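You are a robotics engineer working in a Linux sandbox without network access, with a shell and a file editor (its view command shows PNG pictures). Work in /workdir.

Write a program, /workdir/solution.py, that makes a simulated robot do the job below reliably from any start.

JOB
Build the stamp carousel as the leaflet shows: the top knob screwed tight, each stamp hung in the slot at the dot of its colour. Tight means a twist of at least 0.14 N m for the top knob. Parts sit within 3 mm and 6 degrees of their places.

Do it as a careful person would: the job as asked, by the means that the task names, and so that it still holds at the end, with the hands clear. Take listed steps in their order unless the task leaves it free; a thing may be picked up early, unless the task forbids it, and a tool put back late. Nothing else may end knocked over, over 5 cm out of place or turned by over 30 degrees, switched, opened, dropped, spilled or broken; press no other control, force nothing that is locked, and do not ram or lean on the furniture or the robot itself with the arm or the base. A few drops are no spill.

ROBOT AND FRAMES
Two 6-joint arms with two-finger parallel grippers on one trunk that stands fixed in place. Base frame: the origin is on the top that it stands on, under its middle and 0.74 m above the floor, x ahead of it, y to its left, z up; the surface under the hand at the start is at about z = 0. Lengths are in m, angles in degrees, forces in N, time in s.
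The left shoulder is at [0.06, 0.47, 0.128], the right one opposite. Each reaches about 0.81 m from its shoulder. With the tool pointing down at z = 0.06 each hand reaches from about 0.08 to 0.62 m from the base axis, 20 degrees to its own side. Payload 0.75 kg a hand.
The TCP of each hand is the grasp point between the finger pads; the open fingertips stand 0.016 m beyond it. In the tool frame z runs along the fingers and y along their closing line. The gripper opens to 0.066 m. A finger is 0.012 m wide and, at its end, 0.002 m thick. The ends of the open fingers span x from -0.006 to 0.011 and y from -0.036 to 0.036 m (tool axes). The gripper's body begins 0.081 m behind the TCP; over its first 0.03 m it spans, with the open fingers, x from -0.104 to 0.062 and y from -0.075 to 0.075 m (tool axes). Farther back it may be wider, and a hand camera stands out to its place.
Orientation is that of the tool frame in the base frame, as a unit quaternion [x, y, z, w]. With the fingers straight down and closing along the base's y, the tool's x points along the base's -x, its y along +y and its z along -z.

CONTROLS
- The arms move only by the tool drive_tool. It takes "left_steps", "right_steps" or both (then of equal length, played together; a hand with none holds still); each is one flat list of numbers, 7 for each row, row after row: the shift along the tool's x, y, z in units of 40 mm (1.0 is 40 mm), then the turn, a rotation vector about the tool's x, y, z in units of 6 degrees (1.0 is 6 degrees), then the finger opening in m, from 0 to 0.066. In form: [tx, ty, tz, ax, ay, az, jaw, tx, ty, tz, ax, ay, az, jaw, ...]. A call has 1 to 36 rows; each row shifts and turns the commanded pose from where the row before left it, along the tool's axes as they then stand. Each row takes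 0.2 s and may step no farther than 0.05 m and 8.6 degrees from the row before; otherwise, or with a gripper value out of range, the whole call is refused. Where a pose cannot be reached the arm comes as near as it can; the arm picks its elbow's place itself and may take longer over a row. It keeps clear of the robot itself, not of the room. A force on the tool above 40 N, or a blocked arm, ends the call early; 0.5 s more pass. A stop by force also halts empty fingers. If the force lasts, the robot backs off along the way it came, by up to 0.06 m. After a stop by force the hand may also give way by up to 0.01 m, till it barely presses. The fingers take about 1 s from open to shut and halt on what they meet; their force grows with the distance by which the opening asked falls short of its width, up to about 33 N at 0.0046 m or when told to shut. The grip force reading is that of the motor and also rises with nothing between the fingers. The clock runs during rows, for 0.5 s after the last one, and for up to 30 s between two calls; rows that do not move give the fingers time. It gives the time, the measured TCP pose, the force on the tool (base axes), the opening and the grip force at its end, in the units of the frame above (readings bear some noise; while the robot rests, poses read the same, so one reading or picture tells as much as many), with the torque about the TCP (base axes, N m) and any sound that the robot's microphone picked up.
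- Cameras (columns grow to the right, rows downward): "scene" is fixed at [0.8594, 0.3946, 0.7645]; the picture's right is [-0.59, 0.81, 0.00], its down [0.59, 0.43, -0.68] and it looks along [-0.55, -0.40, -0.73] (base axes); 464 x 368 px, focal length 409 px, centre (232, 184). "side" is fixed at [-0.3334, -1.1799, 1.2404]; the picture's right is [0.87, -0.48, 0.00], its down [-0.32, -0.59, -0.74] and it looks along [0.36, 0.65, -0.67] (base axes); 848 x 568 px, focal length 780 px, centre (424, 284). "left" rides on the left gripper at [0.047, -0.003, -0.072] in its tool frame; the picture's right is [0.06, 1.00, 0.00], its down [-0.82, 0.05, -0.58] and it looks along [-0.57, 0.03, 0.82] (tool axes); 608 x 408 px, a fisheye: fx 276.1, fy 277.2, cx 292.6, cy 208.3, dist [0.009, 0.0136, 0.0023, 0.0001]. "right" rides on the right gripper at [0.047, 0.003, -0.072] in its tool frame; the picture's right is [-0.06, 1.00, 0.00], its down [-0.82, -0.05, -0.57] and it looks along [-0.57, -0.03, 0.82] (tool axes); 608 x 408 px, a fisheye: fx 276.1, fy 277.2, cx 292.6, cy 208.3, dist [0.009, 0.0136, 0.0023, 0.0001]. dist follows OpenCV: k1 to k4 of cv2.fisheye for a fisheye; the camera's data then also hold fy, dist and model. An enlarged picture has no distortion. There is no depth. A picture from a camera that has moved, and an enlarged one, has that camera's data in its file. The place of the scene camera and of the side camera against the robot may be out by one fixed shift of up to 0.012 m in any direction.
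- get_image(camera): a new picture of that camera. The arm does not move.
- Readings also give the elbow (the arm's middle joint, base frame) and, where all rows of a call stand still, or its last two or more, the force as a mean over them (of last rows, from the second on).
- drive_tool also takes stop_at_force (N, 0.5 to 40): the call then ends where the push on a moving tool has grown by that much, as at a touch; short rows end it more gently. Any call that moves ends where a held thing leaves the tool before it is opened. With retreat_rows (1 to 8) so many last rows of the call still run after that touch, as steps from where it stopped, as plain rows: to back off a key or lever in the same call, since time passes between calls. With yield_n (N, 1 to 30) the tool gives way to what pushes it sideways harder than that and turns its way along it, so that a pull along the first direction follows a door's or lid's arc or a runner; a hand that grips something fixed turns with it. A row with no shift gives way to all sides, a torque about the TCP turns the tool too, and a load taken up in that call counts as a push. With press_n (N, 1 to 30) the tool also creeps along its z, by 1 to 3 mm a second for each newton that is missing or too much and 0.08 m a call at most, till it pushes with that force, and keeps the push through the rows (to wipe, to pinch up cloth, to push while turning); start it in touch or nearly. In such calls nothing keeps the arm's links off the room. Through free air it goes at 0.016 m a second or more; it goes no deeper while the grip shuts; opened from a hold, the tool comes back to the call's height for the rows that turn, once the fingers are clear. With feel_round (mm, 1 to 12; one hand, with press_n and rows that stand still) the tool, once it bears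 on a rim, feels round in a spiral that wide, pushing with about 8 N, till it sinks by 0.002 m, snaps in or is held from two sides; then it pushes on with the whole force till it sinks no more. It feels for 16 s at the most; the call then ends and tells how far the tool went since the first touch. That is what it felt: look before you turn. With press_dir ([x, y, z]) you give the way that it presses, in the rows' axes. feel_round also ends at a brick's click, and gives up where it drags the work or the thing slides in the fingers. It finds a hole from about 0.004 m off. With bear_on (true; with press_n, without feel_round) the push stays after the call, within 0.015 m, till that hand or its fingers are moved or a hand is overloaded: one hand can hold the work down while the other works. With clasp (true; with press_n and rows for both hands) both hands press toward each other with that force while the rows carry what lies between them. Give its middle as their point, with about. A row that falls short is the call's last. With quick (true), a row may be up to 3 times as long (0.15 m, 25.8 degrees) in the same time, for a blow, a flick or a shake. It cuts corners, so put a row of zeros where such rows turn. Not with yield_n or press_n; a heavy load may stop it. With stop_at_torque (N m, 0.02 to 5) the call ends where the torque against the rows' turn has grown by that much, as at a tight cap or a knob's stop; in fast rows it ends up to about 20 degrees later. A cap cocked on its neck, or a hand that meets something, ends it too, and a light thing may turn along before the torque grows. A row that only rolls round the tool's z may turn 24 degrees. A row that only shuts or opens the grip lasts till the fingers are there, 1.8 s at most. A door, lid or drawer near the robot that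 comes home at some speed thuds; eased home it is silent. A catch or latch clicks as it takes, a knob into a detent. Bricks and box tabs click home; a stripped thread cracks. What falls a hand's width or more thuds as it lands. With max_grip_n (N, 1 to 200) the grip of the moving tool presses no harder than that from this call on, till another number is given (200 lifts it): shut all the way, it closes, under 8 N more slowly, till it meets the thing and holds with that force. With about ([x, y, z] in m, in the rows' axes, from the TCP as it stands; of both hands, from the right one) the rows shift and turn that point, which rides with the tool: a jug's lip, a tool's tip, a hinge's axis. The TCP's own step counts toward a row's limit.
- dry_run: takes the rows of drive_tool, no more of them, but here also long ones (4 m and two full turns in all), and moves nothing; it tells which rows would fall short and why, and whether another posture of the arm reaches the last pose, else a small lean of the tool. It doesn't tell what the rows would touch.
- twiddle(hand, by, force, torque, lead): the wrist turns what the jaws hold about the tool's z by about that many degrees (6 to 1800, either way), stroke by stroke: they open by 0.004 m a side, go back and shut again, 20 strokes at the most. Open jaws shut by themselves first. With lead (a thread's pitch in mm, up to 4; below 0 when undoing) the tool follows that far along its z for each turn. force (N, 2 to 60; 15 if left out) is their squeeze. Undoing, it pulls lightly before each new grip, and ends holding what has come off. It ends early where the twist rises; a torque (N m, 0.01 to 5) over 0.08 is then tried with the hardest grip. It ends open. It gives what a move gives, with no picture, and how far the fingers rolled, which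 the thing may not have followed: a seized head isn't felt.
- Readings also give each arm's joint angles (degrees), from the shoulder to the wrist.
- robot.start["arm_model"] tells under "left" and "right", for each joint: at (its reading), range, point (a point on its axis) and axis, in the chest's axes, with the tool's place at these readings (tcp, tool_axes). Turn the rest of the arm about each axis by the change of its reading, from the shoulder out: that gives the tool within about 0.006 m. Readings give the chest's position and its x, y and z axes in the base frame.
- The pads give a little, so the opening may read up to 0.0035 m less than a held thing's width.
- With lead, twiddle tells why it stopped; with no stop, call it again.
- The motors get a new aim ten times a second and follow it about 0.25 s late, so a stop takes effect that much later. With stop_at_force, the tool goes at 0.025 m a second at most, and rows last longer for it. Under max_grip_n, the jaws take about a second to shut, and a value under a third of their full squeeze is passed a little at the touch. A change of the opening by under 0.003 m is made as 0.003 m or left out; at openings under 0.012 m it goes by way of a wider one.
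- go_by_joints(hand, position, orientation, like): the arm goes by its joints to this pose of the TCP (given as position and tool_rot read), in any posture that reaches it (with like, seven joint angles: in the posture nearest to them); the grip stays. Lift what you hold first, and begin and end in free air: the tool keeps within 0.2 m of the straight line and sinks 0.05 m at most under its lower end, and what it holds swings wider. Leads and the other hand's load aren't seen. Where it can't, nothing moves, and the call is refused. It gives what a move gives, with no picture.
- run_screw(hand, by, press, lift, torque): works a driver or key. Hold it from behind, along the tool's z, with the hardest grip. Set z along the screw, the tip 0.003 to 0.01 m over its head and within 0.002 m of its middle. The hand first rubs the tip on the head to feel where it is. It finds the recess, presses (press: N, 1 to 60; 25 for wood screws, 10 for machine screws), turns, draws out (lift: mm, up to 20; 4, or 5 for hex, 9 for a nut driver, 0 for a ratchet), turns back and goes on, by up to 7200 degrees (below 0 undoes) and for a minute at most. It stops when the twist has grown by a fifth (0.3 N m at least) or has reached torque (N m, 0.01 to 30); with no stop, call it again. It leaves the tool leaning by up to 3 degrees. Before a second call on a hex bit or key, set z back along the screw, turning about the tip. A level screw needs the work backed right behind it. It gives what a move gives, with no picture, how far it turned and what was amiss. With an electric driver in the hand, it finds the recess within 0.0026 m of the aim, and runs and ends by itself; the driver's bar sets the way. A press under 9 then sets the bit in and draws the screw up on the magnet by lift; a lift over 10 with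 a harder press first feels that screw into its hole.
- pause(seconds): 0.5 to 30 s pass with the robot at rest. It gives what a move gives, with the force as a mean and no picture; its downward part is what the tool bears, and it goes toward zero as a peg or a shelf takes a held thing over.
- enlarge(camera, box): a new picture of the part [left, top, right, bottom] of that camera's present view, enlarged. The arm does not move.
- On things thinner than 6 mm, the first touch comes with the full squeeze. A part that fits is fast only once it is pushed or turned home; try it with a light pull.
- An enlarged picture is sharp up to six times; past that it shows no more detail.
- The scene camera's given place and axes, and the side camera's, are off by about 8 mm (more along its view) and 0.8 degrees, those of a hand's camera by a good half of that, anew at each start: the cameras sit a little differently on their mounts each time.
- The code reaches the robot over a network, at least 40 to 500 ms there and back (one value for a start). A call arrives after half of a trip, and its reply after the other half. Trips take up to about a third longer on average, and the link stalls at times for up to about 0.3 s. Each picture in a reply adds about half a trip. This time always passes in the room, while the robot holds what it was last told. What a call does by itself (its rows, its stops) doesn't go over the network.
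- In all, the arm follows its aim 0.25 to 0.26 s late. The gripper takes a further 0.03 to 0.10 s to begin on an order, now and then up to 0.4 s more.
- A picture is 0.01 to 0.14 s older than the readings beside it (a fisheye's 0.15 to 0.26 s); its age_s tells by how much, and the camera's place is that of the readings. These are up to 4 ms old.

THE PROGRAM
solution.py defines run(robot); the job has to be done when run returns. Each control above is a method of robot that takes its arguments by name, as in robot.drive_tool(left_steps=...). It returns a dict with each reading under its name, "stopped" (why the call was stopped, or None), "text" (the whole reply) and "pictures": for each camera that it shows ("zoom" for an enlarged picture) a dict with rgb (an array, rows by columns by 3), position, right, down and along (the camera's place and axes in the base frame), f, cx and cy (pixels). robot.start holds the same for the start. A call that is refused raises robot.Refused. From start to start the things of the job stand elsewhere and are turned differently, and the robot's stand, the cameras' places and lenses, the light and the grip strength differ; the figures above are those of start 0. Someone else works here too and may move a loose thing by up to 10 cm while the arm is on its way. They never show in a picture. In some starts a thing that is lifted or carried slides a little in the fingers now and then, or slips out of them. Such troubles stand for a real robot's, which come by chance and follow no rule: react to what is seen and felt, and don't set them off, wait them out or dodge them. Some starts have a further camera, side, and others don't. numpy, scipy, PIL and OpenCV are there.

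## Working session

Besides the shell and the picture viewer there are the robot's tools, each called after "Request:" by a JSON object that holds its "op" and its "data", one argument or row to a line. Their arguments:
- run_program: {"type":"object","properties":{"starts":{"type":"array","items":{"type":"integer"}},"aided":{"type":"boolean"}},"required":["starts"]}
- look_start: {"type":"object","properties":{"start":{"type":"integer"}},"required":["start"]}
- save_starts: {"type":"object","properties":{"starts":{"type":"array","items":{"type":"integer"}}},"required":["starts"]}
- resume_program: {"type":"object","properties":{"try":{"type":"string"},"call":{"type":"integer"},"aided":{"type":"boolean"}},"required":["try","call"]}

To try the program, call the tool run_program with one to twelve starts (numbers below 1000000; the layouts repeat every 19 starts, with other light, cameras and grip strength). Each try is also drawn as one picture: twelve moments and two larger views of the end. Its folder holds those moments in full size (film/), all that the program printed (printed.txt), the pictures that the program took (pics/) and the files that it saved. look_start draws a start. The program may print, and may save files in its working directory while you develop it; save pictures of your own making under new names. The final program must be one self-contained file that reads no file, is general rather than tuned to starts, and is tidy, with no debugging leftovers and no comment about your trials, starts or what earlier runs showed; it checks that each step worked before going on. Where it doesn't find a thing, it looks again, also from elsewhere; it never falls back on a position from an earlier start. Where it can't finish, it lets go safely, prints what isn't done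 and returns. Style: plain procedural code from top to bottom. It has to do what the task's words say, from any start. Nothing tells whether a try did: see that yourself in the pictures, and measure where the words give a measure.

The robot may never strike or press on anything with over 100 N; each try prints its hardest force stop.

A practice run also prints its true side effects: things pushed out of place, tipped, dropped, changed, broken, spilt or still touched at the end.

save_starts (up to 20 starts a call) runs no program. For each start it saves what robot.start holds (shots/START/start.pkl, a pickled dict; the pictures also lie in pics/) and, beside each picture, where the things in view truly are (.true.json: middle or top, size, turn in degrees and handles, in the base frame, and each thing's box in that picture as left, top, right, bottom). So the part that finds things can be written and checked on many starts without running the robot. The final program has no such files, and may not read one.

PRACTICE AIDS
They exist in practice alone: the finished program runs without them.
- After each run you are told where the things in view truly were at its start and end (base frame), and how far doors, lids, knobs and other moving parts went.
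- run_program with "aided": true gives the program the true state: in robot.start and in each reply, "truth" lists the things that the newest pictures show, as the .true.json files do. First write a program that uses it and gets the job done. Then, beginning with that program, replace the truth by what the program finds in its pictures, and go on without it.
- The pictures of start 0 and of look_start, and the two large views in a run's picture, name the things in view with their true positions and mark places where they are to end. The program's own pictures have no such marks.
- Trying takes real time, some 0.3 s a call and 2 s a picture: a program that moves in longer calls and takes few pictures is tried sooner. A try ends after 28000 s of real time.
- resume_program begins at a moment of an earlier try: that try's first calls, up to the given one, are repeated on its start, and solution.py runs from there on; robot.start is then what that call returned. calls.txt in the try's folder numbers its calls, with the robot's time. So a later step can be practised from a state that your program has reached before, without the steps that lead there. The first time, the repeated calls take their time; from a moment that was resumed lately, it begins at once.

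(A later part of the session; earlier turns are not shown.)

```bash
cd /workdir && cat src/c_shapes.py src/d_vision.py
```

```text
# ---------------------------------------------------------------- the things and their shapes

STACK = ('column', 'bearing', 'plate', 'collar', 'dish', 'knob')
STAMPS = ('brown', 'white', 'purple', 'blue', 'green', 'yellow', 'orange', 'red')
BOARDS = {'parts board': (0.1, 0.125), 'stamp board': (0.09, 0.15)}
BOARD_TOP, ROD_TIP, THREAD_END, PLATE_THICKNESS, DOT_CIRCLE = 0.008, 0.1667, 0.1525, 0.006, 0.04
LEAFLET_DEPTH, LEAFLET_LEAN, LEAFLET_WIDTH, LEAFLET_HEIGHT = 0.193, 0.142, 0.42, 0.265

# Half sections (radius, height) in mm, counter-clockwise. A thing's z runs up its axis from its underside.
SECTIONS = {name: np.array(points) * MM for name, points in {
    'foot': [(0, 2.5), (60, 2.5), (60, 10.5), (58.5, 12), (14, 18), (3.9, 18), (3.9, 165.7), (3, 166.7), (0, 166.7)],
    'tip': [(0, 153), (3.9, 153), (3.9, 165.7), (3, 166.7), (0, 166.7)],
    'column': [(4.5, 0), (11, 0), (11, 60), (4.5, 60)],
    'bearing': [(4.5, 0), (16, 0), (16, 10), (4.5, 10)],
    'plate': [(4.5, 6), (13, 6), (13, 24), (4.5, 24)],
    'collar': [(4.5, 0), (10, 0), (10, 20), (4.5, 20)],
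    'dish': [(4.5, 0), (27, 0), (27, 16), (24, 16), (24, 3), (8, 3), (8, 20), (4.5, 20)],
    'knob': [(0, 14), (4.3, 14), (4.3, 0), (9, 0), (9, 6.2), (15.1, 6.2), (15.1, 16.1), (13, 20.2),
             (7, 21.5), (0, 22)],
    'stamp': [(0, 0), (13.5, 0), (13.5, 3), (15, 3), (15, 14), (14.4, 15.4), (13, 16), (4.5, 16), (4.5, 44), (10, 44),
              (12, 46), (12, 60.4), (11.5, 62.2), (10.2, 63.5), (8.4, 64), (0, 64)]}.items()}
SECTIONS['head'] = np.vstack([(0, 0.044), SECTIONS['stamp'][9:]])
PLATE_TOOTH = np.array([(56, 0), (56, 5.7), (75, 5.7), (79.4, 9.7), (73.9, 30.6)]) * MM
FINGER_CORNERS = np.array([(8.67, 1.66, 16), (8.8, 0, 16), (-1.13, -0.18, 16), (-12.57, 3.02, -15),
                           (14.57, 15.96, -15)]) * MM

# Colours as multiples of the table's, with how far their brightness varies, and a circle (mm) inside the paint.
PAINTS = {'brown': ((0.65, 0.45, 0.35), 0.2), 'white': ((1.3, 1.27, 1.28), 0.15), 'purple': ((0.64, 0.44, 0.8), 0.2),
          'blue': ((0.41, 0.55, 0.96), 0.2), 'green': ((0.41, 0.71, 0.48), 0.2), 'yellow': ((1.25, 1.05, 0.36), 0.17),
          'orange': ((1.2, 0.66, 0.33), 0.17), 'red': ((0.92, 0.36, 0.31), 0.2), 'foot': ((0.42, 0.47, 0.45), 0.25),
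          'column': ((0.9, 0.88, 0.88), 0.6), 'bearing': ((0.92, 0.7, 0.24), 0.4), 'plate': ((0.42, 0.43, 0.46), 0.25),
          'collar': ((0.42, 0.73, 0.8), 0.3), 'dish': ((0.38, 0.39, 0.42), 0.3), 'knob': ((0.36, 0.37, 0.39), 0.3)}
PATCHES = {'stamp': (9.5, 53), 'foot': (40, 14), 'column': (7.7, 50), 'bearing': (11, 7), 'plate': (25, 6),
           'collar': (7.3, 13), 'dish': (17, 5), 'knob': (11, 13)}


def kind(name):
    return 'stamp' if name in STAMPS else name


def ring(radius, height, count, middle=(0.0, 0.0)):
    """Points and tangents of a level circle."""
    angle = np.arange(count) * 2 * np.pi / count
    out = np.column_stack([np.cos(angle), np.sin(angle), 0 * angle])
    return out * radius + [*middle, height], np.cross(EZ, out)


def line(start, end, spacing):
    """Points and tangents of a straight edge."""
    start, end = np.asarray(start, float), np.asarray(end, float)
    count = int(np.linalg.norm(end - start) / spacing) + 1
    points = start + np.outer((np.arange(count) + 0.5) / count, end - start)
    return points, np.tile(unit(end - start), (count, 1))


def joined(edges):
    return tuple(np.concatenate(part) for part in zip(*edges))


def within(section, points):
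    radius, height = np.hypot(points[..., 0], points[..., 1]), points[..., 2]
    inside = np.zeros(radius.shape, bool)
    for (r0, z0), (r1, z1) in zip(section, np.roll(section, -1, 0)):
        if z0 != z1:
            inside ^= ((z0 > height) != (z1 > height)) & (radius < r0 + (height - z0) * (r1 - r0) / (z1 - z0))
    return inside


def unhidden(section, edges, eye):
    points, tangents = edges
    steps = np.geomspace(0.0015, np.hypot(2 * section[:, 0].max(), section[:, 1].max()), 20)
    seen = ~within(section, points[:, None] + unit(eye - points)[:, None] * steps[:, None]).any(1)
    return points[seen], tangents[seen]


def turned_edges(section, eye, spacing):
    """Silhouette and sharp rims of a turned solid."""
    sides = np.roll(section, -1, 0) - section
    normals = unit(sides[:, ::-1] * [1, -1])
    away, heading = np.hypot(eye[0], eye[1]) + 1e-9, np.arctan2(eye[1], eye[0])
    edges = []
    for i, (radius, height) in enumerate(section):
        if radius > 0:
            points, tangents = ring(radius, height, max(16, int(2 * np.pi * radius / spacing)))
            sight = np.column_stack([points[:, :2] @ eye[:2] / radius - radius, eye[2] - points[:, 2]])
            before, after = sight @ normals[i - 1] > 0, sight @ normals[i] > 0
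            convex, sharp = sides[i] @ normals[i - 1] < 0, normals[i - 1] @ normals[i] < 0.68
            keep = (before != after) & convex | before & after & sharp
            edges.append((points[keep], tangents[keep]))
        if normals[i, 0] > 1e-6:
            cosine = (radius - normals[i, 1] * (eye[2] - height) / normals[i, 0]) / away
            for angle in heading + np.arccos(cosine) * np.array([1, -1]) if abs(cosine) < 1 else ():
                ends = [(r * np.cos(angle), r * np.sin(angle), z) for r, z in (section[i], section[i] + sides[i])]
                edges.append(line(*ends, spacing))
    return joined(edges)


def middle(name, frame):
    return apply(frame, EZ * SECTIONS[kind(name)][:, 1].max() / 2)


def patch(name):
    return ring(*np.array(PATCHES[kind(name)]) * MM, 16)[0]


def dot_middles():
    return ring(DOT_CIRCLE, PLATE_THICKNESS, 8)[0]


def plate_edges(eye, spacing):
    """The slotted rim and the dots; a slot and its dot lie along the plate's x."""
    half = np.column_stack([PLATE_TOOTH, np.zeros(len(PLATE_TOOTH))])
    tooth = np.vstack([half[:0:-1] * [1, -1, 1], half[1:-1]])
    corners = np.vstack([apply(turn(EZ * k * 45 * DEG), tooth) for k in range(8)])
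    edges = [ring(0.0075, PLATE_THICKNESS, max(12, int(0.047 / spacing)), dot[:2]) for dot in dot_middles()]
    for start, end in zip(corners, np.roll(corners, -1, 0)):
        far_side = np.cross(end - start, EZ) @ (eye - start) * np.sign(eye[2]) < 0
        lift = EZ * PLATE_THICKNESS * (far_side == (eye[2] > 0))
        edges.append(line(start + lift, end + lift, spacing))
    return joined(edges)


def outline(name, eye, spacing):
    """Points and tangents, in the thing's frame, of the edges that show from the eye."""
    if name in BOARDS:
        corners = np.array([(1, 1, 1), (-1, 1, 1), (-1, -1, 1), (1, -1, 1)]) * [*BOARDS[name], BOARD_TOP - MM]
        return joined([line(a, b, 2 * spacing) for a, b in zip(corners, np.roll(corners, 1, 0))])
    if name == 'leaflet':
        return leaflet_edges(3 * spacing)
    section = SECTIONS[kind(name)]
    edges = [turned_edges(section, eye, spacing)]
    if name == 'plate':
        edges.append(plate_edges(eye, 1.5 * spacing))
    if name == 'knob':
        edges.append(ring(*section[6], max(16, int(0.094 / spacing))))
    return unhidden(section, joined(edges), eye)


def on_leaflet(across, up):
    """The point of the printed face at these fractions of its width and height; it faces along -x."""
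    return np.array([up * LEAFLET_LEAN - LEAFLET_DEPTH / 2, (0.5 - across) * LEAFLET_WIDTH, up * LEAFLET_HEIGHT])


def leaflet_edges(spacing):
    """The sheet's border and the rules between its panels."""
    rules = [((0, up), (1, up)) for up in (0, 0.335, 0.633, 1)] + [((across, 0), (across, 1)) for across in (0, 0.26, 1)]
    rules += [((across, 0.335), (across, 0.92)) for across in (0.5, 0.74)]
    return joined([line(on_leaflet(*start), on_leaflet(*end), spacing) for start, end in rules])


def finger_edges(width):
    """Edges of both fingers that stand against the background, in the tool's frame."""
    outer, inner, back, back_up, outer_up = FINGER_CORNERS + EY * width / 2
    points, tangents = joined([line(0.8 * inner + 0.2 * back, 0.2 * inner + 0.8 * back, 0.5 * MM),
                               line(0.95 * back + 0.05 * back_up, back_up, 1.3 * MM),
                               line(0.95 * outer + 0.05 * outer_up, outer_up, 1.3 * MM)])
    return joined([(points, tangents), (points * [1, -1, 1], tangents * [1, -1, 1])])


# ---------------------------------------------------------------- pictures

def project(view, points, camera=None):
    """Pixel positions of points."""
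    local = apply(inverse(view['camera'] if camera is None else camera), points)
    if view['bend'] is None:
        flat = local[..., :2] / np.maximum(local[..., 2:], 1e-3)
    else:
        off_axis = np.hypot(local[..., :1], local[..., 1:2]) + 1e-12
        angle = np.arctan2(off_axis, local[..., 2:])
        flat = local[..., :2] / off_axis * angle * np.polyval(view['bend'], angle * angle)
    return flat * view['focal'] + view['centre']


def sample(image, pixels):
    """Interpolated values; zero outside the picture."""
    spots = np.clip(pixels, -9999, 9999).astype(np.float32).reshape(-1, pixels.shape[-2], 2)
    if spots.size == 0:
        return np.zeros(pixels.shape[:-1] + image.shape[2:], np.float32)
    return cv2.remap(image, spots, None, cv2.INTER_LINEAR).reshape(pixels.shape[:-1] + image.shape[2:])


def clear_of_fingers(view):
    """One where the picture shows the room, zero where it shows the fingers or ends."""
    mask = np.zeros(view['rgb'].shape[:2], np.uint8)
    mask[3:-3, 3:-3] = 1
    outer, inner, back, back_up, outer_up = FINGER_CORNERS
    corners = np.array([outer + [0.001, 0.001, 0.001], inner + [0.001, -0.001, 0.001], back + [-0.001, -0.001, 0.001],
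                        back_up - EY * MM, (-0.025, 0.005, -0.05), (-0.02, 0.008, -0.085), (0.02, 0.05, -0.085),
                        (0.018, 0.033, -0.055), (0.017, 0.02, -0.03), outer_up + EX * MM]) + EY * view['width'] / 2
    border = joined([line(a, b, 0.004) for a, b in zip(corners, np.roll(corners, -1, 0))])[0]
    for side in (1, -1):
        pixels = project(view, border * [1, side, 1], ARMS[view['hand']]['mount'])
        cv2.fillPoly(mask, [np.clip(pixels, -9999, 9999).round().astype(np.int32)], 0)
    return cv2.erode(mask, np.ones((5, 5), np.uint8)).astype(np.float32)


def without(view, names):
    """The view with these things blanked out as well."""
    clear = view['clear'].copy()
    for name in names:
        for radius, bottom, top in HULLS[kind(name)]:
            rims = np.vstack([ring(radius + MM, height, 32)[0] for height in (bottom - MM, top + MM)])
            pixels = np.clip(project(view, apply(frame_of(name), rims)), -9999, 9999)
            cv2.fillConvexPoly(clear, cv2.convexHull(pixels.round().astype(np.int32)), 0)
    return dict(view, clear=clear)


def place_camera(view):
    view['camera'] = true_tool(view['hand'], view['q']) @ ARMS[view['hand']]['mount']
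    view['clear'] = clear_of_fingers(view)


def lens_of(picture):
    return dict(size=np.array(picture['rgb'].shape[1::-1]), focal=np.array([picture['f'], picture.get('fy', picture['f'])]),
                centre=np.array([picture['cx'], picture['cy']]) - 0.5,
                bend=np.r_[picture['dist'][::-1], 1.0] if picture.get('model') == 'fisheye' else None)


def make_view(hand, picture):
    arm = ARMS[hand]
    q = ideal_joints(hand, given_camera(picture) @ inverse(arm['given_mount']))
    rgb = picture['rgb'].astype(np.float32)
    if q is not None and np.abs(q - arm['q']).max() < DEG:
        arm['q'] = q
    view = dict(hand=hand, q=arm['q'], width=arm['width'], rgb=rgb,
                lab=cv2.cvtColor(rgb / 255, cv2.COLOR_RGB2Lab) * np.float32([1, 1.5, 1.5]), **lens_of(picture))
    view['grain'] = grain(view['lab'], *((1.6, 0.5) if view['bend'] is None else (1.0, 0.8)))
    place_camera(view)
    return view


def look(robot, hand):
    return make_view(hand, robot.get_image(camera=hand)['pictures'][hand])


def look_closely(robot, hand, point, radius):
    """An enlarged picture of what lies within the radius of a point."""
    lens, camera = ARMS[hand]['lens'], tool_now(hand) @ ARMS[hand]['mount']
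    half = np.clip(lens['focal'][0] * radius / np.linalg.norm(point - camera[:3, 3]), 45, 150)
    centre = np.clip(project(lens, point, camera), half, lens['size'] - half)
    box = np.round(np.r_[centre - half, centre + half]).astype(int).tolist()
    return make_view(hand, robot.enlarge(camera=hand, box=box)['pictures']['zoom'])


def grain(lab, blur, faint):
    """Edge directions as doubled angles (cosine, sine), of length near one on any clear edge."""
    smooth = cv2.GaussianBlur(lab, (0, 0), blur)
    gx, gy = cv2.Sobel(smooth, -1, 1, 0) / 8, cv2.Sobel(smooth, -1, 0, 1) / 8
    xx, yy, xy = (gx * gx).sum(2), (gy * gy).sum(2), (gx * gy).sum(2)
    return np.dstack([xx - yy, 2 * xy]) / (xx + yy + faint ** 2)[..., None]


def doubled(directions):
    x, y = directions[..., 0], directions[..., 1]
    return np.stack([x * x - y * y, 2 * x * y], -1)


def learn_table_colour(hand, views):
    spots = np.array([(x, y, 0) for x in np.arange(0.08, 0.22, 0.01) for y in np.arange(-0.12, 0.12, 0.01)])
    colours = []
    for view in views:
        pixels = project(view, spots)
        colours.append(sample(view['rgb'], pixels)[sample(view['clear'], pixels) > 0.9])
    ARMS[hand]['table colour'] = np.median(np.concatenate(colours), axis=0)


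def tints(view, pixels):
    """Logarithms of the colours, taken against the table's."""
    return np.log(sample(view['rgb'], pixels) / ARMS[view['hand']]['table colour'] + np.float32(0.05))


def paint_miss(name, tint):
    """Squared distance of tints from a paint; shade and gloss count less than hue."""
    colour, shade = PAINTS[name]
    paint = np.log(np.array(colour) + 0.05)
    hue = unit(paint - paint.mean())
    strength = hue @ paint
    scales = np.array([np.full(3, 1 / 3) / shade, hue / (0.05 + 0.22 * strength),
                       np.cross(hue, unit(np.ones(3))) / (0.05 + 0.04 * strength)])
    return (((tint - paint) @ scales.T) ** 2).sum(-1)


def paint_match(name, tint):
    return 1 / (1 + (paint_miss(name, tint) / 9) ** 2)


# ---------------------------------------------------------------- fitting shapes to edges

def shown_edges(view, name, frame):
    """The visible edge points of a thing: (own frame, pixels, normals in the picture, share in view)."""
    eye = apply(inverse(frame), view['camera'][:3, 3])
    if name == 'fingers':
        points, tangents = finger_edges(view['width'])
    else:
        points, tangents = outline(name, eye, max(0.7 * MM, 2 * np.linalg.norm(eye) / view['focal'][0]))
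    pixels = project(view, apply(frame, points))
    along = unit(project(view, apply(frame, points + 1e-4 * tangents)) - pixels)
    seen = sample(np.ones_like(view['clear']) if name == 'fingers' else view['clear'], pixels) > 0.9
    return points[seen], pixels[seen], along[seen, ::-1] * [1, -1], seen.mean()


def match_edges(view, name, frame, reach):
    """For each visible edge point, the picture's best edge within reach (m) across it."""
    points, pixels, normals, _ = shown_edges(view, name, frame)
    if len(points) < 8:
        return None
    placed = apply(frame, points)
    rate = np.column_stack([((project(view, placed + 1e-5 * e) - pixels) * normals).sum(1) / 1e-5 for e in np.eye(3)])
    scale = np.linalg.norm(rate, axis=1)
    span = max(1.5, reach * np.median(scale))
    offsets = np.arange(-int(span) - 3, int(span) + 4.0)
    across = pixels[:, None] + normals[:, None] * offsets[:, None]
    along = normals[:, None, ::-1] * [1, -1]
    colours = sum(sample(view['lab'], across + k * along) for k in (-1, 0, 1)) / 3
    slope = np.linalg.norm(colours[:, 2:] - colours[:, :-2], axis=2) / 2
    left, middle, right = slope[:, :-2], slope[:, 1:-1], slope[:, 2:]
    peak = (middle >= left) & (middle > right)
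    if name != 'fingers':
        peak &= sample(view['clear'], across[:, 2:-2]) > 0.5
    merit = peak * np.sqrt(middle) * np.exp(-0.5 * (offsets[2:-2] / span) ** 2)
    best = np.arange(len(points)), merit.argmax(1)
    found = offsets[2:-2][best[1]] + (0.5 * (left - right) / np.minimum(left - 2 * middle + right, -1e-6))[best]
    return dict(view=view, name=name, points=points, pixels=pixels + normals * found[:, None], normals=normals,
                weight=np.minimum(middle[best] / 2.5, 1) * peak[best], gap=found / scale, scale=scale,
                slope=np.hstack([rate, np.cross(placed - frame[:3, 3], rate)]) / scale[:, None],
                blur=np.maximum(0.25 * span, 0.5) / scale)


def fit(name, guess, views, shift, tilt, reaches):
    """Fits a thing to the edges in the views. The guess may be off by shift (mm) and tilt (degrees) per axis."""
    spread = np.r_[np.broadcast_to(shift, 3) * MM, np.broadcast_to(tilt, 3) * DEG]
    frame = guess
    for reach in reaches:
        matches = [m for m in (match_edges(view, name, frame, reach * MM) for view in views) if m]
        if not matches:
            return guess
        slope, gap, weight, blur = (np.concatenate([m[key] for m in matches])
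                                    for key in ('slope', 'gap', 'weight', 'blur'))
        step, back = np.zeros(6), difference(frame, guess)
        for _ in range(5):
            trust = 0.1 * weight / (blur ** 2 + (gap - slope @ step) ** 2)
            step = np.linalg.solve(slope.T @ (slope * trust[:, None]) + np.diag(spread ** -2),
                                   slope.T @ (trust * gap) + back / spread ** 2)
        frame = nudge(frame, step)
    return frame


def edge_support(view, name, frame):
    """How well the picture's edges follow the thing's (0 to 1), and the share of it in view."""
    _, pixels, normals, share = shown_edges(view, name, frame)
    if len(pixels) < 8:
        return 0.0, 0.0
    return float((sample(view['grain'], pixels) * doubled(normals)).sum(1).mean()), share


def quality(name, frame, views, shape=None):
    """How well the views show this thing, or this part of its shape, in this pose, by edges and paint (0 to 1)."""
    total = weights = 0.0
    for view in views:
        support, share = edge_support(view, shape or name, frame)
        if name in PAINTS and share > 0:
            pixels = project(view, apply(frame, patch(name)))
            seen = sample(view['clear'], pixels) > 0.9
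            support *= 0.2 + 0.8 * np.percentile(paint_match(name, tints(view, pixels[seen])), 60) if seen.any() else 0.6
        total, weights = total + support * share, weights + share
    return total / max(weights, 0.4)


def evidence(name, frame, views):
    """How much edge this pose explains. Unlike quality, it favours the pose that accounts for more detail."""
    total = 0.0
    for view in views:
        _, pixels, normals, _ = shown_edges(view, name, frame)
        total += ((sample(view['grain'], pixels) * doubled(normals)).sum(1) - 0.2).sum()
    return total


def calibrate_mount(hand, views):
    """Finds where the camera sits on the hand from where it shows the fingers."""
    arm = ARMS[hand]
    views = [dict(view, camera=arm['given_mount']) for view in views]
    starts = [pose(np.array([x, y, z]) * MM) for x in (-6, 0, 6) for y in (-5, 0, 5) for z in (-8, 0, 8)]
    fits = [fit('fingers', start, views, 5, 0.3, (4, 3, 2, 1, 0.5)) for start in starts]
    fingers = max(fits, key=lambda frame: sum(edge_support(view, 'fingers', frame)[0] for view in views))
    arm['mount'] = inverse(fit('fingers', fingers, views, 5, 0.3, (0.5, 0.5))) @ arm['given_mount']
```

```bash
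cd /workdir && cat src/e_find.py src/f_calib.py
```

```text
# ---------------------------------------------------------------- finding things

CELL, LAYER = 0.002, 0.006
TABLE_AREA = np.array([(0.04, -0.62), (0.72, 0.62)])
SEARCH_ORDER = ('leaflet', *BOARDS, 'foot', 'plate', 'dish', 'knob', 'collar', 'blue', 'green', 'purple', 'red', 'yellow',
                'orange', 'white', 'bearing', 'brown', 'column')


def plan_of(views, area):
    """A map of the area that is filled in, layer by layer, from the views."""
    x, y = (np.arange(low, high, CELL) for low, high in np.transpose(area))
    return dict(views=views, cells=np.dstack(np.meshgrid(x, y)), layers={}, paints={})


def layer_of(plan, index):
    """Edge directions and tints at one height. Only what is at this height agrees between the views."""
    if index not in plan['layers']:
        rows, columns = plan['cells'].shape[:2]
        sparse = cv2.resize(plan['cells'], (columns // 4, rows // 4), interpolation=cv2.INTER_LINEAR)
        points = np.dstack([sparse, np.full(sparse.shape[:2], index * LAYER)])
        total, weights = 0, 0.02
        for view in plan['views']:
            sight = view['camera'][:3, 3] - points
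            steepness = (unit(sight)[..., 2] ** 2 * 0.3 / np.linalg.norm(sight, axis=2)) ** 2
            spots = cv2.resize(np.dstack([project(view, points), steepness]).astype(np.float32), (columns, rows))
            weight = (sample(view['clear'], spots[..., :2]) * spots[..., 2])[..., None]
            total = total + weight * np.dstack([grain(sample(view['lab'], spots[..., :2]), 0.7, 1.2),
                                                tints(view, spots[..., :2])])
            weights = weights + weight
        plan['layers'][index] = cv2.GaussianBlur(total / weights, (0, 0), 0.8)
    return plan['layers'][index]


def stances(name):
    """The ways in which a thing can rest, as poses over the origin."""
    def spun(frame, step, end, start=0):
        return [turn(EZ * angle * DEG) @ frame for angle in np.arange(start, end, step)]

    if name == 'leaflet':
        return spun(pose(), 2, 31, -30)
    if name in BOARDS:
        return spun(pose(), 3, 46, -45)
    if name == 'foot':
        return [pose()]
    rest = pose(EZ * BOARD_TOP / 2)
    if name == 'plate':
        return spun(pose(EZ * SEATS[name]) if name in FITTED else rest, 5, 45)
    radius, height = SECTIONS[kind(name)].max(0)
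    result = [rest]
    if name in ('knob', 'dish'):
        result.append(rest @ pose(EZ * height) @ turn(EX * np.pi))
    if name not in ('bearing', 'dish'):
        slope = 4 * DEG if name in STAMPS else 0
        lying = pose(EZ * (radius + 2 * MM)) @ turn(EY * (np.pi / 2 + slope)) @ pose(-EZ * height / 2)
        result += spun(lying, 12, 180 if name in ('column', 'collar') else 360)
    return result


def gathered(image, points, values):
    """For each cell, the sum over the points around it of the image times the point's value."""
    cells = np.round(points[:, :2] / CELL).astype(int)
    half = np.abs(cells).max()
    kernel = np.zeros((2 * half + 1, 2 * half + 1), np.float32)
    np.add.at(kernel, (cells[:, 1] + half, cells[:, 0] + half), values)
    return cv2.filter2D(image.astype(np.float32), -1, kernel, borderType=cv2.BORDER_CONSTANT)


def likeness(plan, name, stance):
    """For each cell, how well the map matches the thing resting there."""
    points, tangents = outline(name, apply(inverse(stance), np.array([0.01, 0.0, 1.0])), CELL / 2)
    points, tangents = apply(stance, points), tangents @ stance[:3, :3].T
    flat = np.abs(tangents[:, 2]) < 0.5
    points, values = points[flat], doubled(unit(np.cross(tangents[flat], EZ))) / flat.sum()
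    layers = np.round(points[:, 2] / LAYER).astype(int)
    score = sum(gathered(layer_of(plan, index)[..., c], points[layers == index], values[layers == index, c])
                for index in np.unique(layers) for c in (0, 1))
    if name in PAINTS:
        points = apply(stance, patch(name))
        index = round(points[:, 2].mean() / LAYER)
        if (name, index) not in plan['paints']:
            plan['paints'][name, index] = paint_match(name, layer_of(plan, index)[..., 2:])
        score *= 0.2 + 0.8 * gathered(plan['paints'][name, index], points, 1 / len(points))
    return score


def candidates(plan, name, count):
    """The most likely poses of a thing, the best first."""
    ways = stances(name)
    scores = np.array([likeness(plan, name, stance) for stance in ways])
    best, result = scores.max(0), []
    for _ in range(count):
        row, column = np.unravel_index(best.argmax(), best.shape)
        result.append(pose((*plan['cells'][row, column], 0)) @ ways[scores[:, row, column].argmax()])
        cv2.circle(best, (int(column), int(row)), 7, -1, -1)
    return result


def best_views(views, name, frame):
    """The few views that show most of the thing, and from nearest."""
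    merits = [shown_edges(view, name, frame)[3] / np.linalg.norm(view['camera'][:3, 3] - frame[:3, 3]) ** 3
              for view in views]
    return [views[i] for i in np.argsort(merits)[::-1][:5] if merits[i] > 0.25 * max(merits)]


def off_board(point):
    """How far a point lies outside the nearest board's border, seen from above; negative on a board."""
    gaps = [outside(*(np.abs(apply(inverse(WORLD[name]), point)[:2]) - BOARDS[name])) for name in BOARDS if name in WORLD]
    return min(gaps, default=1.0)


def resting(name, frame, support):
    """The nearest pose in which a thing rests on a level support."""
    radius, height = SECTIONS[kind(name)].max(0)
    centre, axis = middle(name, frame), frame[:3, 2]
    if abs(axis[2]) >= 0.5:
        rise, level_axis = height / 2, EZ * np.sign(axis[2])
    elif name in STAMPS:
        rise, level_axis = 0.0135, unit(unit(axis * [1, 1, 0]) - 0.07 * EZ)
    else:
        rise, level_axis = radius, unit(axis * [1, 1, 0])
    return pose((*centre[:2], support + rise)) @ turn(np.cross(axis, level_axis)) @ pose(rotation=frame[:3, :3]) \
        @ pose(-EZ * height / 2)


def variants(name, frame):
    """Poses to start a fit from, each with the spreads of its place and its tilt."""
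    radius, height = SECTIONS[kind(name)].max(0)
    lying, gap = abs(frame[2, 2]) < 0.5, off_board(middle(name, frame))
    frames = [frame]
    if middle(name, frame)[2] > 0.06:
        return [(frame, (4, 4, 4), 4)]
    if name in ('dish', 'knob') and not lying:
        frames.append(frame @ pose(EZ * height) @ turn(EX * np.pi))
    if gap < -6 * MM or gap > 4 * MM + max(radius, lying * height / 2):
        return [(resting(name, resting(name, f, 0), BOARD_TOP * (gap < 0)), (20, 20, 1.5), (0.7, 0.7, 10)) for f in frames]
    if name in ('bearing', 'dish', 'knob') and not lying:
        centre = pose(middle(name, frame))
        frames += [centre @ turn(lean) @ inverse(centre) @ resting(name, f, BOARD_TOP / 2)
                   for f in frames for lean in [np.zeros(3), *ring(20 * DEG, 0, 5)[0]]]
    return [(f, (20, 20, 4), 10) for f in frames]


def hole_darkness(frame, views):
    """How much darker the mouth of a bore at the frame's origin looks than the face around it."""
    shades = [tints(view, project(view, apply(frame, np.vstack([ring(1.5 * MM, 0, 8)[0], ring(6.7 * MM, 0, 8)[0]]))))
              for view in views]
    return np.median([np.median(shade[8:]) - np.median(shade[:8]) for shade in shades])


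def refine(name, guess, views, reach):
    """The best fit of a resting thing that is within about reach (mm) of the guess, and its quality."""
    reaches = [r for r in (8, 5, 3, 2, 1.2, 0.7) if r <= reach]
    if name not in STACK + STAMPS:
        frame = fit(name, guess, views, (20, 20, 0.5), (0.2, 0.2, 5), reaches)
        return quality(name, frame, views), frame
    frames = [fit(name, start, views, shift, tilt, reaches) for start, shift, tilt in variants(name, guess)]
    if name == 'knob' and len(frames) > 1 and abs(guess[2, 2]) >= 0.5:
        boss_up = max((f for f in frames if f[2, 2] < 0), key=lambda f: evidence(name, f, views), default=guess)
        flipped = hole_darkness(boss_up, views) > 0.25
        frames = [f for f in frames if (f[2, 2] < 0) == flipped] or frames
    frame = max(frames, key=lambda frame: evidence(name, frame, views))
    return quality(name, frame, views), frame


def find(plan, name):
    """The pose of a thing in the mapped area, or None. Places that other things fill are passed over."""
    others = [other for other in WORLD if other != name and other not in BOARDS]
    guesses = [guess for guess in candidates(plan, name, 12)
               if name not in STACK + STAMPS or distances(middle(name, guess)[None], others).min() > 2 * MM]
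    fits = [refine(name, guess, best_views(plan['views'], name, guess), 8)
            for guess in guesses[:3 if name in PAINTS else 6]]
    merit, frame = max(fits, key=lambda pair: pair[0], default=(0, None))
    return frame if merit > 0.3 else None


def find_all(views, names):
    """Enters these things in WORLD, the most striking first, and returns those that were not found."""
    plan = plan_of(views, TABLE_AREA)
    for name in names:
        WORLD.pop(name, None)
    for name in sorted(names, key=SEARCH_ORDER.index):
        frame = find(plan, name)
        if frame is not None:
            WORLD[name] = frame
    return [name for name in names if name not in WORLD]


# ---------------------------------------------------------------- calibrating the arms

ARM_SPREAD = np.r_[np.array([0.5, 0.5, 0.5, 2, 2, 2]) * DEG, np.array([5, 3, 2]) * MM, np.array([0.5, 0.5, 0.2]) * DEG,
                   np.full(3, 0.1) * MM, np.full(3, 0.2) * DEG]
FINGERTIPS = pose((0.004, 0, 0.008))


def sighting(view, name, frame):
    """A thing's pose as one camera sees it, with a matrix that scales an error of it by how surely it is seen."""
    match = match_edges(view, name, frame, 1.5 * MM)
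    trust = 0.1 * match['weight'] / (match['blur'] ** 2 + match['gap'] ** 2)
    spread = np.linalg.inv(match['slope'].T @ (match['slope'] * trust[:, None]) + np.eye(6))
    spread += np.diag(np.r_[np.full(3, 0.2 * MM), np.full(3, 0.1 * DEG)] ** 2)
    return dict(view=view, name=name, seen=inverse(view['camera']) @ frame,
                scale=np.linalg.inv(np.linalg.cholesky(spread)))


def adjust(sightings, landmarks):
    """Fits the errors of both arms to the sightings. A sighting that disagrees with the rest counts little.

    landmarks holds a pose and its spread for each name. Returns the sightings that agree."""
    hands, names = list(ARMS), list(landmarks)
    views = {id(s['view']): s['view'] for s in sightings}
    spread = np.concatenate([ARM_SPREAD] * len(hands) + [landmarks[name][1] for name in names])

    def unpack(x):
        arms, things = np.split(x * spread, [len(ARM_SPREAD) * len(hands)])
        arms = dict(zip(hands, arms.reshape(len(hands), -1)))
        mounts = {hand: nudge(FINGERTIPS, arms[hand][12:]) @ inverse(FINGERTIPS) @ ARMS[hand]['mount'] for hand in hands}
        return arms, mounts, {name: nudge(landmarks[name][0], step) for name, step in zip(names, things.reshape(-1, 6))}

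    def misses(x):
        arms, mounts, frames = unpack(x)
        cameras = {key: true_tool(view['hand'], view['q'], arms[view['hand']]) @ mounts[view['hand']]
                   for key, view in views.items()}
        return np.array([s['scale'] @ difference(frames[s['name']], cameras[id(s['view'])] @ s['seen'])
                         for s in sightings])

    x = np.zeros(len(spread))
    for k, hand in enumerate(hands):
        x[k * len(ARM_SPREAD):][:12] = ARMS[hand]['errors'] / ARM_SPREAD[:12]
    for tolerance in (100, 30, 10, 5, 3, 3):
        miss = misses(x)
        slope = np.stack([(misses(x + 1e-4 * e) - miss).ravel() / 1e-4 for e in np.eye(len(x))], 1)
        step = np.zeros(len(x))
        for _ in range(10):
            left = ((miss + (slope @ step).reshape(-1, 6)) ** 2).sum(1)
            trust = np.repeat(1 / (1 + left / tolerance ** 2), 6)
            step = -np.linalg.solve(slope.T @ (slope * trust[:, None]) + np.eye(len(x)),
                                    slope.T @ (trust * miss.ravel()) + x)
        x += step
    agreeing = [s for s, miss in zip(sightings, misses(x)) if np.linalg.norm(miss) < 8]
    arms, mounts, _ = unpack(x)
    for hand in hands:
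        ARMS[hand].update(errors=arms[hand][:12], mount=mounts[hand])
    return agreeing


def level(frame, height):
    """The upright pose at this height that is nearest to the frame."""
    return pose((*frame[:2, 3], height)) @ turn(EZ * np.arctan2(frame[1, 0], frame[0, 0]))


def calibrate_roughly(views):
    """Calibrates on the large things, which each picture shows well enough by itself."""
    found = {name: [] for name in ('foot', 'plate', *BOARDS)}
    for view in views:
        plan = plan_of([view], TABLE_AREA)
        for name in found:
            for guess in candidates(plan, name, 2):
                frame = fit(name, guess, [view], 20, (4, 4, 10), (12, 8, 6, 4, 3, 2, 2))
                support, share = edge_support(view, name, frame)
                if support > 0.72 and share > 0.5:
                    found[name].append((view, frame))
                    break
    sightings, landmarks = [], {}
    for name, seen in found.items():
        if seen:
            places = np.array([frame[:2, 3] for _, frame in seen])
            near = np.linalg.norm(places[:, None] - places, axis=2) < 0.06
            chief = near.sum(1).argmax()
            home = level(seen[chief][1], BOARD_TOP if name == 'plate' else 0)
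            height = 3 if name == 'plate' else 0.3
            landmarks[name] = home, np.r_[np.array([50, 50, height]) * MM, np.array([0.1, 0.1, 20]) * DEG]
            for (view, frame), keep in zip(seen, near[chief]):
                if keep:
                    slots = np.round(difference(frame, home)[5] / (45 * DEG)) if name == 'plate' else 0
                    sightings.append(sighting(view, name, frame @ turn(EZ * slots * 45 * DEG)))
    agreeing = adjust(sightings, landmarks) if sightings else []
    for view in views:
        place_camera(view)
    return agreeing, landmarks


def calibrate_finely(views, large):
    """Adds every small thing in WORLD to the sightings of the large ones and calibrates again."""
    sightings, landmarks = large
    for name in STAMPS + ('bearing', 'collar', 'dish', 'knob'):
        if name in WORLD:
            frame = WORLD[name]
            _, shift, tilt = variants(name, frame)[0]
            landmarks[name] = frame, np.r_[np.array(shift) * MM, np.broadcast_to(tilt, 3) * DEG]
            for view in views:
                if np.linalg.norm(view['camera'][:3, 3] - frame[:3, 3]) < 0.55:
                    seen = fit(name, frame, [view], 5, 2, (3, 2, 1.2))
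                    support, share = edge_support(view, name, seen)
                    if support > 0.55 and share > 0.9:
                        sightings.append(sighting(view, name, seen))
    adjust(sightings, landmarks)
    for view in views:
        place_camera(view)
```

```bash
cd /workdir && cat src/g_room.py src/h_survey.py src/i_carousel.py
```

```text
# ---------------------------------------------------------------- room to move

WORLD = {}  # The pose of each thing that is known and not in a hand.
LOOSE_THINGS_TOP = 0.09

# Cylinders (radius, bottom, top) in mm that enclose each thing.
HULLS = {name: np.array(parts) * MM for name, parts in {
    'foot': [(60, 0, 13), (40, 0, 16), (15, 0, 18), (4, 0, 167)], 'column': [(11, 0, 60)], 'bearing': [(16, 0, 10)],
    'plate': [(80, 0, 7), (13, 0, 24)], 'collar': [(10, 0, 20)], 'dish': [(27, 0, 16), (8, 0, 20)],
    'knob': [(9, 0, 6), (15, 6, 22)], 'stamp': [(15, 0, 16), (4.5, 0, 64), (12, 44, 64)]}.items()}


def frame_of(name):
    for hand, arm in ARMS.items():
        if arm['load'] == name:
            return tool_now(hand) @ arm['held']
    return WORLD[name]


def outside(*excesses):
    """Signed distance from a shape that is bounded in several directions at right angles."""
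    excesses = np.array(excesses)
    return np.linalg.norm(np.maximum(excesses, 0), axis=0) + np.minimum(excesses.max(0), 0)


def distances(points, names):
    """How far each point is from the nearest of these things."""
    result = np.ones(len(points))
    for name in names:
        x, y, z = apply(inverse(WORLD[name]), points).T
        if name in BOARDS:
            gaps = [outside(np.abs(x) - BOARDS[name][0], np.abs(y) - BOARDS[name][1], z - BOARD_TOP)]
        elif name == 'leaflet':
            before = (z * LEAFLET_LEAN - (x + LEAFLET_DEPTH / 2) * LEAFLET_HEIGHT) / np.hypot(LEAFLET_LEAN, LEAFLET_HEIGHT)
            gaps = [outside(np.max([before, z - LEAFLET_HEIGHT, x - LEAFLET_DEPTH / 2], axis=0),
                            np.abs(y) - LEAFLET_WIDTH / 2) - 6 * MM]
        else:
            gaps = [outside(np.hypot(x, y) - radius, np.maximum(bottom - z, z - top))
                    for radius, bottom, top in HULLS[kind(name)]]
        result = np.min([result] + gaps, axis=0)
    return result


def hand_spheres(width):
    """Middles (tool frame) and radii of spheres that cover the fingers, the gripper's body and its camera."""
    sections = np.array([(16, -1, 9, 0, 2), (-15, -13, 15, 3, 16), (-55, -23, 18, 9, 33), (-80, -25, 20, 9, 40)])
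    spheres = []
    for z in (16, 10, 3, -5, -15, -27, -40, -55, -70):
        x_low, x_high, y_in, y_out = (np.interp(-z, -sections[:, 0], column) for column in sections.T[1:])
        spheres += [(x, side * (y + width / 2 / MM), z, 0) for x in np.linspace(x_low, x_high, 3)
                    for y in (y_in, y_out) for side in (1, -1)]
    spheres += [(x, y, z, 10) for x in np.linspace(-94, 52, 9) for y in np.linspace(-65, 65, 8) for z in (-91, -115)
                if z == -91 or abs(y) > 60 or x < -90 or x > 50]
    spheres += [(47, 0, -76, 16), (0, 0, -150, 55), (0, 0, -200, 45)]
    return np.array(spheres) * MM


def load_spheres(name, held):
    points = np.vstack([ring(r, height, max(8, int(r / 0.002)))[0] for radius, bottom, top in HULLS[kind(name)]
                        for r in np.arange(radius, 0.003, -0.013)
                        for height in np.linspace(bottom, top, 2 + int((top - bottom) / 0.015))])
    return np.column_stack([apply(held, points), np.zeros(len(points))])


def robot_distances(points):
    """Distances from the trunk and the arms' stands."""
    gaps = [np.hypot(points[:, 0], points[:, 1]) - 0.062]
    for hand in SIDE:
        away = np.linalg.norm(points[:, :2] - shoulder(hand)[:2], axis=1)
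        gaps += [outside(away - 0.105, points[:, 2] - 0.025), outside(away - 0.075, points[:, 2] - 0.18)]
    return np.min(gaps, axis=0)


def room(hand, q, spheres, names):
    """The least gap between the arm, at these readings, and the table, the robot and the named things."""
    tool = true_tool(hand, q)
    forearm = apply(links(hand, q)[1], np.outer([0.1, 0.17, 0.24], EX))
    points, radii = np.vstack([apply(tool, spheres[:, :3]), forearm]), np.r_[spheres[:, 3], np.full(3, 0.045)]
    near = [name for name in names if name == 'leaflet' or np.linalg.norm(WORLD[name][:2, 3] - tool[:2, 3]) < 0.3]
    return (np.min([distances(points, near), robot_distances(points), points[:, 2]], axis=0) - radii).min()


def carried_spheres(hand):
    arm = ARMS[hand]
    spheres = hand_spheres(max(arm['jaw'], arm['width']))
    return np.vstack([spheres, load_spheres(arm['load'], arm['held'])]) if arm['load'] else spheres


def raised(hand, tool, height):
    """The tool pose lifted to at least this height, drawn in toward the shoulder if need be."""
    inward = unit((shoulder(hand) - tool[:3, 3]) * [1, 1, 0])
    for drawn in (0, 0.03, 0.06, 0.1, 0.15, -0.05, -0.1) if height > tool[2, 3] else ():
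        result = pose(EZ * (height - tool[2, 3]) + drawn * inward) @ tool
        if joints_for(hand, result) is not None:
            return result
    return tool


def route(hand, goal):
    """Joint angles along a way up, over and down to the goal that keeps clear of everything, or None."""
    start, spheres = tool_now(hand), carried_spheres(hand)
    if joints_for(hand, goal) is None:
        return None
    gaps = [room(hand, q, spheres, WORLD) for q in (ARMS[hand]['q'], joints_for(hand, goal))]
    if gaps[1] < 0:
        return None

    def clear(path, margin):
        """Near its ends, a way may be as tight as they are."""
        for q in [a + f * (b - a) for a, b in zip(path, path[1:]) for f in (0.5, 1)]:
            aways = [np.linalg.norm((true_tool(hand, q) - tool)[:3, 3]) for tool in (start, goal)]
            wanted = [min(gap + 0.7 * away, max(gap, 0) + 4 * margin * away) - 2 * MM for gap, away in zip(gaps, aways)]
            if room(hand, q, spheres, WORLD) < min(margin, *wanted):
                return False
        return True

    least = max(start[2, 3], goal[2, 3]) - 5 * MM
    if np.linalg.norm(goal[:2, 3] - start[:2, 3]) > 0.06:
        least = max(least, LOOSE_THINGS_TOP + max(tool[2, 3] - apply(tool, spheres[:, :3])[:, 2].min()
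                                                  for tool in (start, goal)))
    for height in np.arange(least, 0.37, 0.04):
        first, second = raised(hand, start, height), raised(hand, goal, height)
        legs = [[] if first is start else straight_path(hand, start, first),
                swing_path(hand, ARMS[hand]['q'] if first is start else joints_for(hand, first), joints_for(hand, second)),
                [] if second is goal else straight_path(hand, second, goal)]
        if all(leg is not None and clear(leg, margin) for leg, margin in zip(legs, (0.007, 0.02, 0.007))):
            return sum(legs, [])
    return None


def run_path(robot, hand, path, learn):
    if path is None:
        raise Trouble('there is no free way for the %s hand' % hand)
    if follow(robot, hand, path, learn)['stopped']:
        aim_is_lost(hand)
        raise Trouble('the %s hand met something on its way' % hand)


def travel(robot, hand, goal):
    run_path(robot, hand, route(hand, goal), True)


def slide(robot, hand, goal, stride=0.012, learn=True):
    """Moves slowly along a straight line and returns by how much the tool falls short."""
    run_path(robot, hand, straight_path(hand, tool_now(hand), goal, stride), learn)
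    return difference(tool_now(hand), goal)


def settle(robot, hand, goal, tolerance):
    """Slides to the goal, and again until the tool is over it within the tolerance."""
    for _ in range(4):
        short = slide(robot, hand, goal)
        if np.linalg.norm(short[:2]) < tolerance and abs(short[2]) < 1.5 * MM:
            break


def set_jaw(robot, hand, opening, **options):
    ARMS[hand]['jaw'] = opening
    return send(robot, hand, [ARMS[hand]['aim']] * 3, **options)


def strain(q):
    """A cost for postures near the ends of the joints' ranges or with a stretched arm."""
    return (np.maximum(0, np.r_[45 * DEG - q[2], q[2] - 150 * DEG, abs(q[3]) - 45 * DEG, 30 * DEG - q[4],
                                q[4] - 112 * DEG, abs(q[5]) - 120 * DEG] / (25 * DEG)) ** 2).sum() + 0.05 * abs(q[5])


# ---------------------------------------------------------------- looking round

# Tool x, y (toward the arm's own side), z, yaw and pitch for a look over one half of the table.
LOOKOUTS = ((0.17, 0.09, 0.31, -20, 0), (0.24, 0.17, 0.25, -55, 0), (0.31, 0.22, 0.31, -95, 0), (0.34, 0.33, 0.31, -90, 20),
            (0.36, 0.30, 0.31, -165, 20), (0.24, 0.34, 0.31, 0, 20), (0.32, 0.20, 0.31, 70, 15))


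def lookout(hand, x, y, z, yaw, pitch):
    return pointing_down((x, y * SIDE[hand], z), yaw * SIDE[hand] * DEG, pitch * DEG)


def park(robot, hand):
    goal = lookout(hand, 0.27, 0.43, 0.31, -20, 0)
    if np.linalg.norm(difference(tool_now(hand), goal)[:3]) > 0.03:
        travel(robot, hand, goal)


def raise_hands(robot):
    for hand in SIDE:
        set_up_arm(robot, hand)
        aim = ARMS[hand]['aim']
        inward = unit((shoulder(hand) - aim[:3, 3]) * [1, 1, 0])
        send(robot, hand, [pose(EZ * max(0, 0.3 - aim[2, 3]) + 0.1 * inward) @ aim])
        synchronise(robot, hand)
    for hand in SIDE:
        park(robot, hand)


def look_round(robot, hand, variation=0):
    """Pictures of the hand's half of the table; each variation takes them from other places."""
    park(robot, other_hand(hand))
    views, shift = [], np.array([0.04, -0.04, 0, 25, 5]) * (0, 1, -1)[variation % 3]
    for spot in LOOKOUTS:
        path = route(hand, lookout(hand, *(spot + shift)))
        if path:
            run_path(robot, hand, path, True)
            views.append(look(robot, hand))
    park(robot, hand)
    return views


def survey(robot):
    """Calibrates both arms and finds everything on the table."""
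    views = []
    for hand in SIDE:
        own = look_round(robot, hand)
        calibrate_mount(hand, own)
        for view in own:
            place_camera(view)
        learn_table_colour(hand, own)
        views += own
    large = calibrate_roughly(views)
    find_all(views, SEARCH_ORDER)
    calibrate_finely(views, large)
    for name in WORLD:
        WORLD[name] = refine(name, WORLD[name], best_views(views, name, WORLD[name]), 3)[1]
    if 'plate' in WORLD:
        read_dots(views)


def review(views, current):
    """Checks each thing against new pictures and looks for those that have gone; current is the part in work."""
    base = base_part()
    if 'foot' in WORLD and locate_carousel(WORLD[base], views) is None:
        guesses = candidates(plan_of(views, TABLE_AREA), base, 4)
        if not any(locate_carousel(guess, best_views(views, base, guess)) is not None for guess in guesses):
            return False
    if 'foot' in WORLD and current != 'foot' and current not in FITTED and (current in STACK or 'plate' in FITTED):
        note_part(current, best_views(views, current, place_of(current)))
    for name in [name for name in STACK + STAMPS if name in WORLD and name not in FITTED and not is_on_carousel(name)]:
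        showing = best_views(views, name, WORLD[name])
        if showing and np.linalg.norm(showing[0]['camera'][:2, 3] - WORLD[name][:2, 3]) < 0.25:
            merit, WORLD[name] = refine(name, WORLD[name], showing, 5)
            if merit < 0.3:
                del WORLD[name]
    missing = [name for name in SEARCH_ORDER if name not in WORLD]
    find_all(views, missing)
    if 'plate' in WORLD and 'plate' not in FITTED and not is_on_carousel('plate') and 'plate' in missing:
        read_dots(views)
    return all(name in WORLD for name in ('foot', current))


def look_again(robot, current, variation):
    """Looks over the table, first with the hand that worked last, until the carousel and the part are found."""
    views = []
    for hand in sorted(SIDE, key=lambda hand: not ARMS[hand]['busy']):
        views += look_round(robot, hand, variation)
        if review(views, current):
            return
    raise Trouble('the %s cannot be found' % ('carousel' if current in WORLD else current))


# ---------------------------------------------------------------- the carousel

SEATS = {'column': 0.02, 'bearing': 0.08, 'plate': 0.09, 'collar': 0.114, 'dish': 0.134, 'knob': 0.154}
HANG_RADIUS, HEAD_UNDERSIDE = 0.0618, 0.044
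FITTED = []  # The parts that are on the carousel.
SLOTS = {}  # For each stamp, the number of its slot, counted from the plate's x.


def place_of(name):
    if name in STAMPS:
        return WORLD['plate'] @ turn(EZ * SLOTS[name] * 45 * DEG) @ pose((HANG_RADIUS, 0, PLATE_THICKNESS - HEAD_UNDERSIDE))
    place = pose((*WORLD['foot'][:2, 3], SEATS[name]))
    return place @ pose(rotation=WORLD[name][:3, :3]) if name == 'plate' and name in FITTED else place


def move_carousel(point):
    """Notes that the rod stands at this point, with everything that is on it."""
    WORLD['foot'] = pose((*point[:2], 0))
    for name in FITTED:
        WORLD[name] = place_of(name)


def dot_misses(plate, views):
    """For each stamp and slot, how far the dot's colour is from the stamp's; zero where no view shows the dot."""
    misses = np.zeros((len(STAMPS), 8))
    for slot, dot in enumerate(dot_middles()):
        shown = []
        for view in views:
            pixels = project(view, apply(plate, ring(3.5 * MM, 0, 10)[0] + dot))
            shown += list(tints(view, pixels)[sample(view['clear'], pixels) > 0.9])
        if len(shown) > 5:
            misses[:, slot] = [np.log(1 + paint_miss(name, np.median(shown, axis=0))) for name in STAMPS]
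    return misses


def read_dots(views):
    """Notes which slot is whose. Until all its dots have been seen, the plate counts as not found."""
    misses = dot_misses(WORLD['plate'], best_views(views, 'plate', WORLD['plate']))
    if misses.any(0).all():
        SLOTS.update(zip(STAMPS, linear_sum_assignment(misses)[1]))
    else:
        del WORLD['plate']


def fit_plate(guess, views):
    """The pose of the plate on the rod, however far it has turned."""
    fits = [fit('plate', guess @ turn(EZ * angle * DEG), views, (8, 8, 2), (0.7, 0.7, 10), (8, 5, 3, 2, 1.2, 0.7))
            for angle in (0, -15, 15)]
    plate = max(fits, key=lambda frame: evidence('plate', frame, views))
    misses = dot_misses(plate, views)
    turned = np.argmin([sum(misses[k, (SLOTS[name] + step) % 8] for k, name in enumerate(STAMPS)) for step in range(8)])
    return plate @ turn(EZ * turned * 45 * DEG)


def base_part():
    """The part by which the carousel is best seen from above."""
    return 'plate' if 'plate' in FITTED else 'foot'


def locate_carousel(guess, views):
    """Fits the carousel near the guess and notes where it is. Returns its base part's pose, or None."""
    name = base_part()
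    hiding = FITTED[3:] if name == 'plate' else FITTED
    if np.linalg.norm(guess[:3, 3] - WORLD[name][:3, 3]) > 0.01:
        hiding = []
    views = [without(view, hiding + [arm['load'] for arm in ARMS.values() if arm['load']]) for view in views]
    frame = fit_plate(guess, views) if name == 'plate' else fit(name, guess, views, (10, 10, 1.5), 0.5, (8, 5, 3, 2, 1.2, 0.7))
    supports, shares = np.transpose([edge_support(view, name, frame) for view in views])
    if supports @ shares < 0.45 * max(shares.sum(), 0.1):
        return None
    WORLD[name] = level(frame, WORLD[name][2, 3])
    move_carousel(frame[:3, 3])
    return frame


def check_carousel(robot, hand):
    frame = locate_carousel(WORLD[base_part()], [look(robot, hand)])
    if frame is None:
        raise Trouble('the carousel is not where it was')
    return frame


def seen_on_carousel(name, views):
    """The part's pose if the views show it on the rod or in its slot, else None."""
    place = place_of(name)
    if name in STAMPS:
        shape, guesses = 'head', [place @ pose(EX * out * MM) for out in (0, 5, 10, 15)]
    else:
        shape, guesses = name, [pose(EZ * rise) @ place for rise in np.arange(0, ROD_TIP - place[2, 3], 0.005)]
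    if name == 'plate':
        guesses = [guess @ turn(EZ * angle * DEG) for guess in guesses[::2] for angle in range(0, 45, 9)]
    fits = [fit(shape, guess, views, (1, 1, 4) if shape == name else (4, 4, 0.7), 1.5, (3, 2, 1.2, 0.7)) for guess in guesses]
    frame = max(fits, key=lambda frame: quality(name, frame, views, shape))
    if quality(name, frame, views, shape) < 0.3:
        return None
    return fit_plate(frame, views) if name == 'plate' else frame


def is_on_carousel(name):
    return name in WORLD and middle(name, WORLD[name])[2] > 0.048 and \
        np.linalg.norm((WORLD[name] - WORLD['foot'])[:2, 3]) < (0.085 if name in STAMPS else 0.006)


def note_part(name, views):
    """Notes where on the carousel the views show the part, and counts it as fitted if that is its place."""
    frame = seen_on_carousel(name, views)
    if frame is None:
        if is_on_carousel(name):
            del WORLD[name]
        return
    WORLD[name] = frame
    height = EZ * HEAD_UNDERSIDE * (name in STAMPS)
    miss = apply(frame, height) - apply(place_of(name), height)
    if np.linalg.norm(miss[:2]) < 2.4 * MM and abs(miss[2]) < 2.5 * MM:
        WORLD[name] = level(frame, frame[2, 3])
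        FITTED.append(name)
        move_carousel(WORLD['foot'][:3, 3])
```

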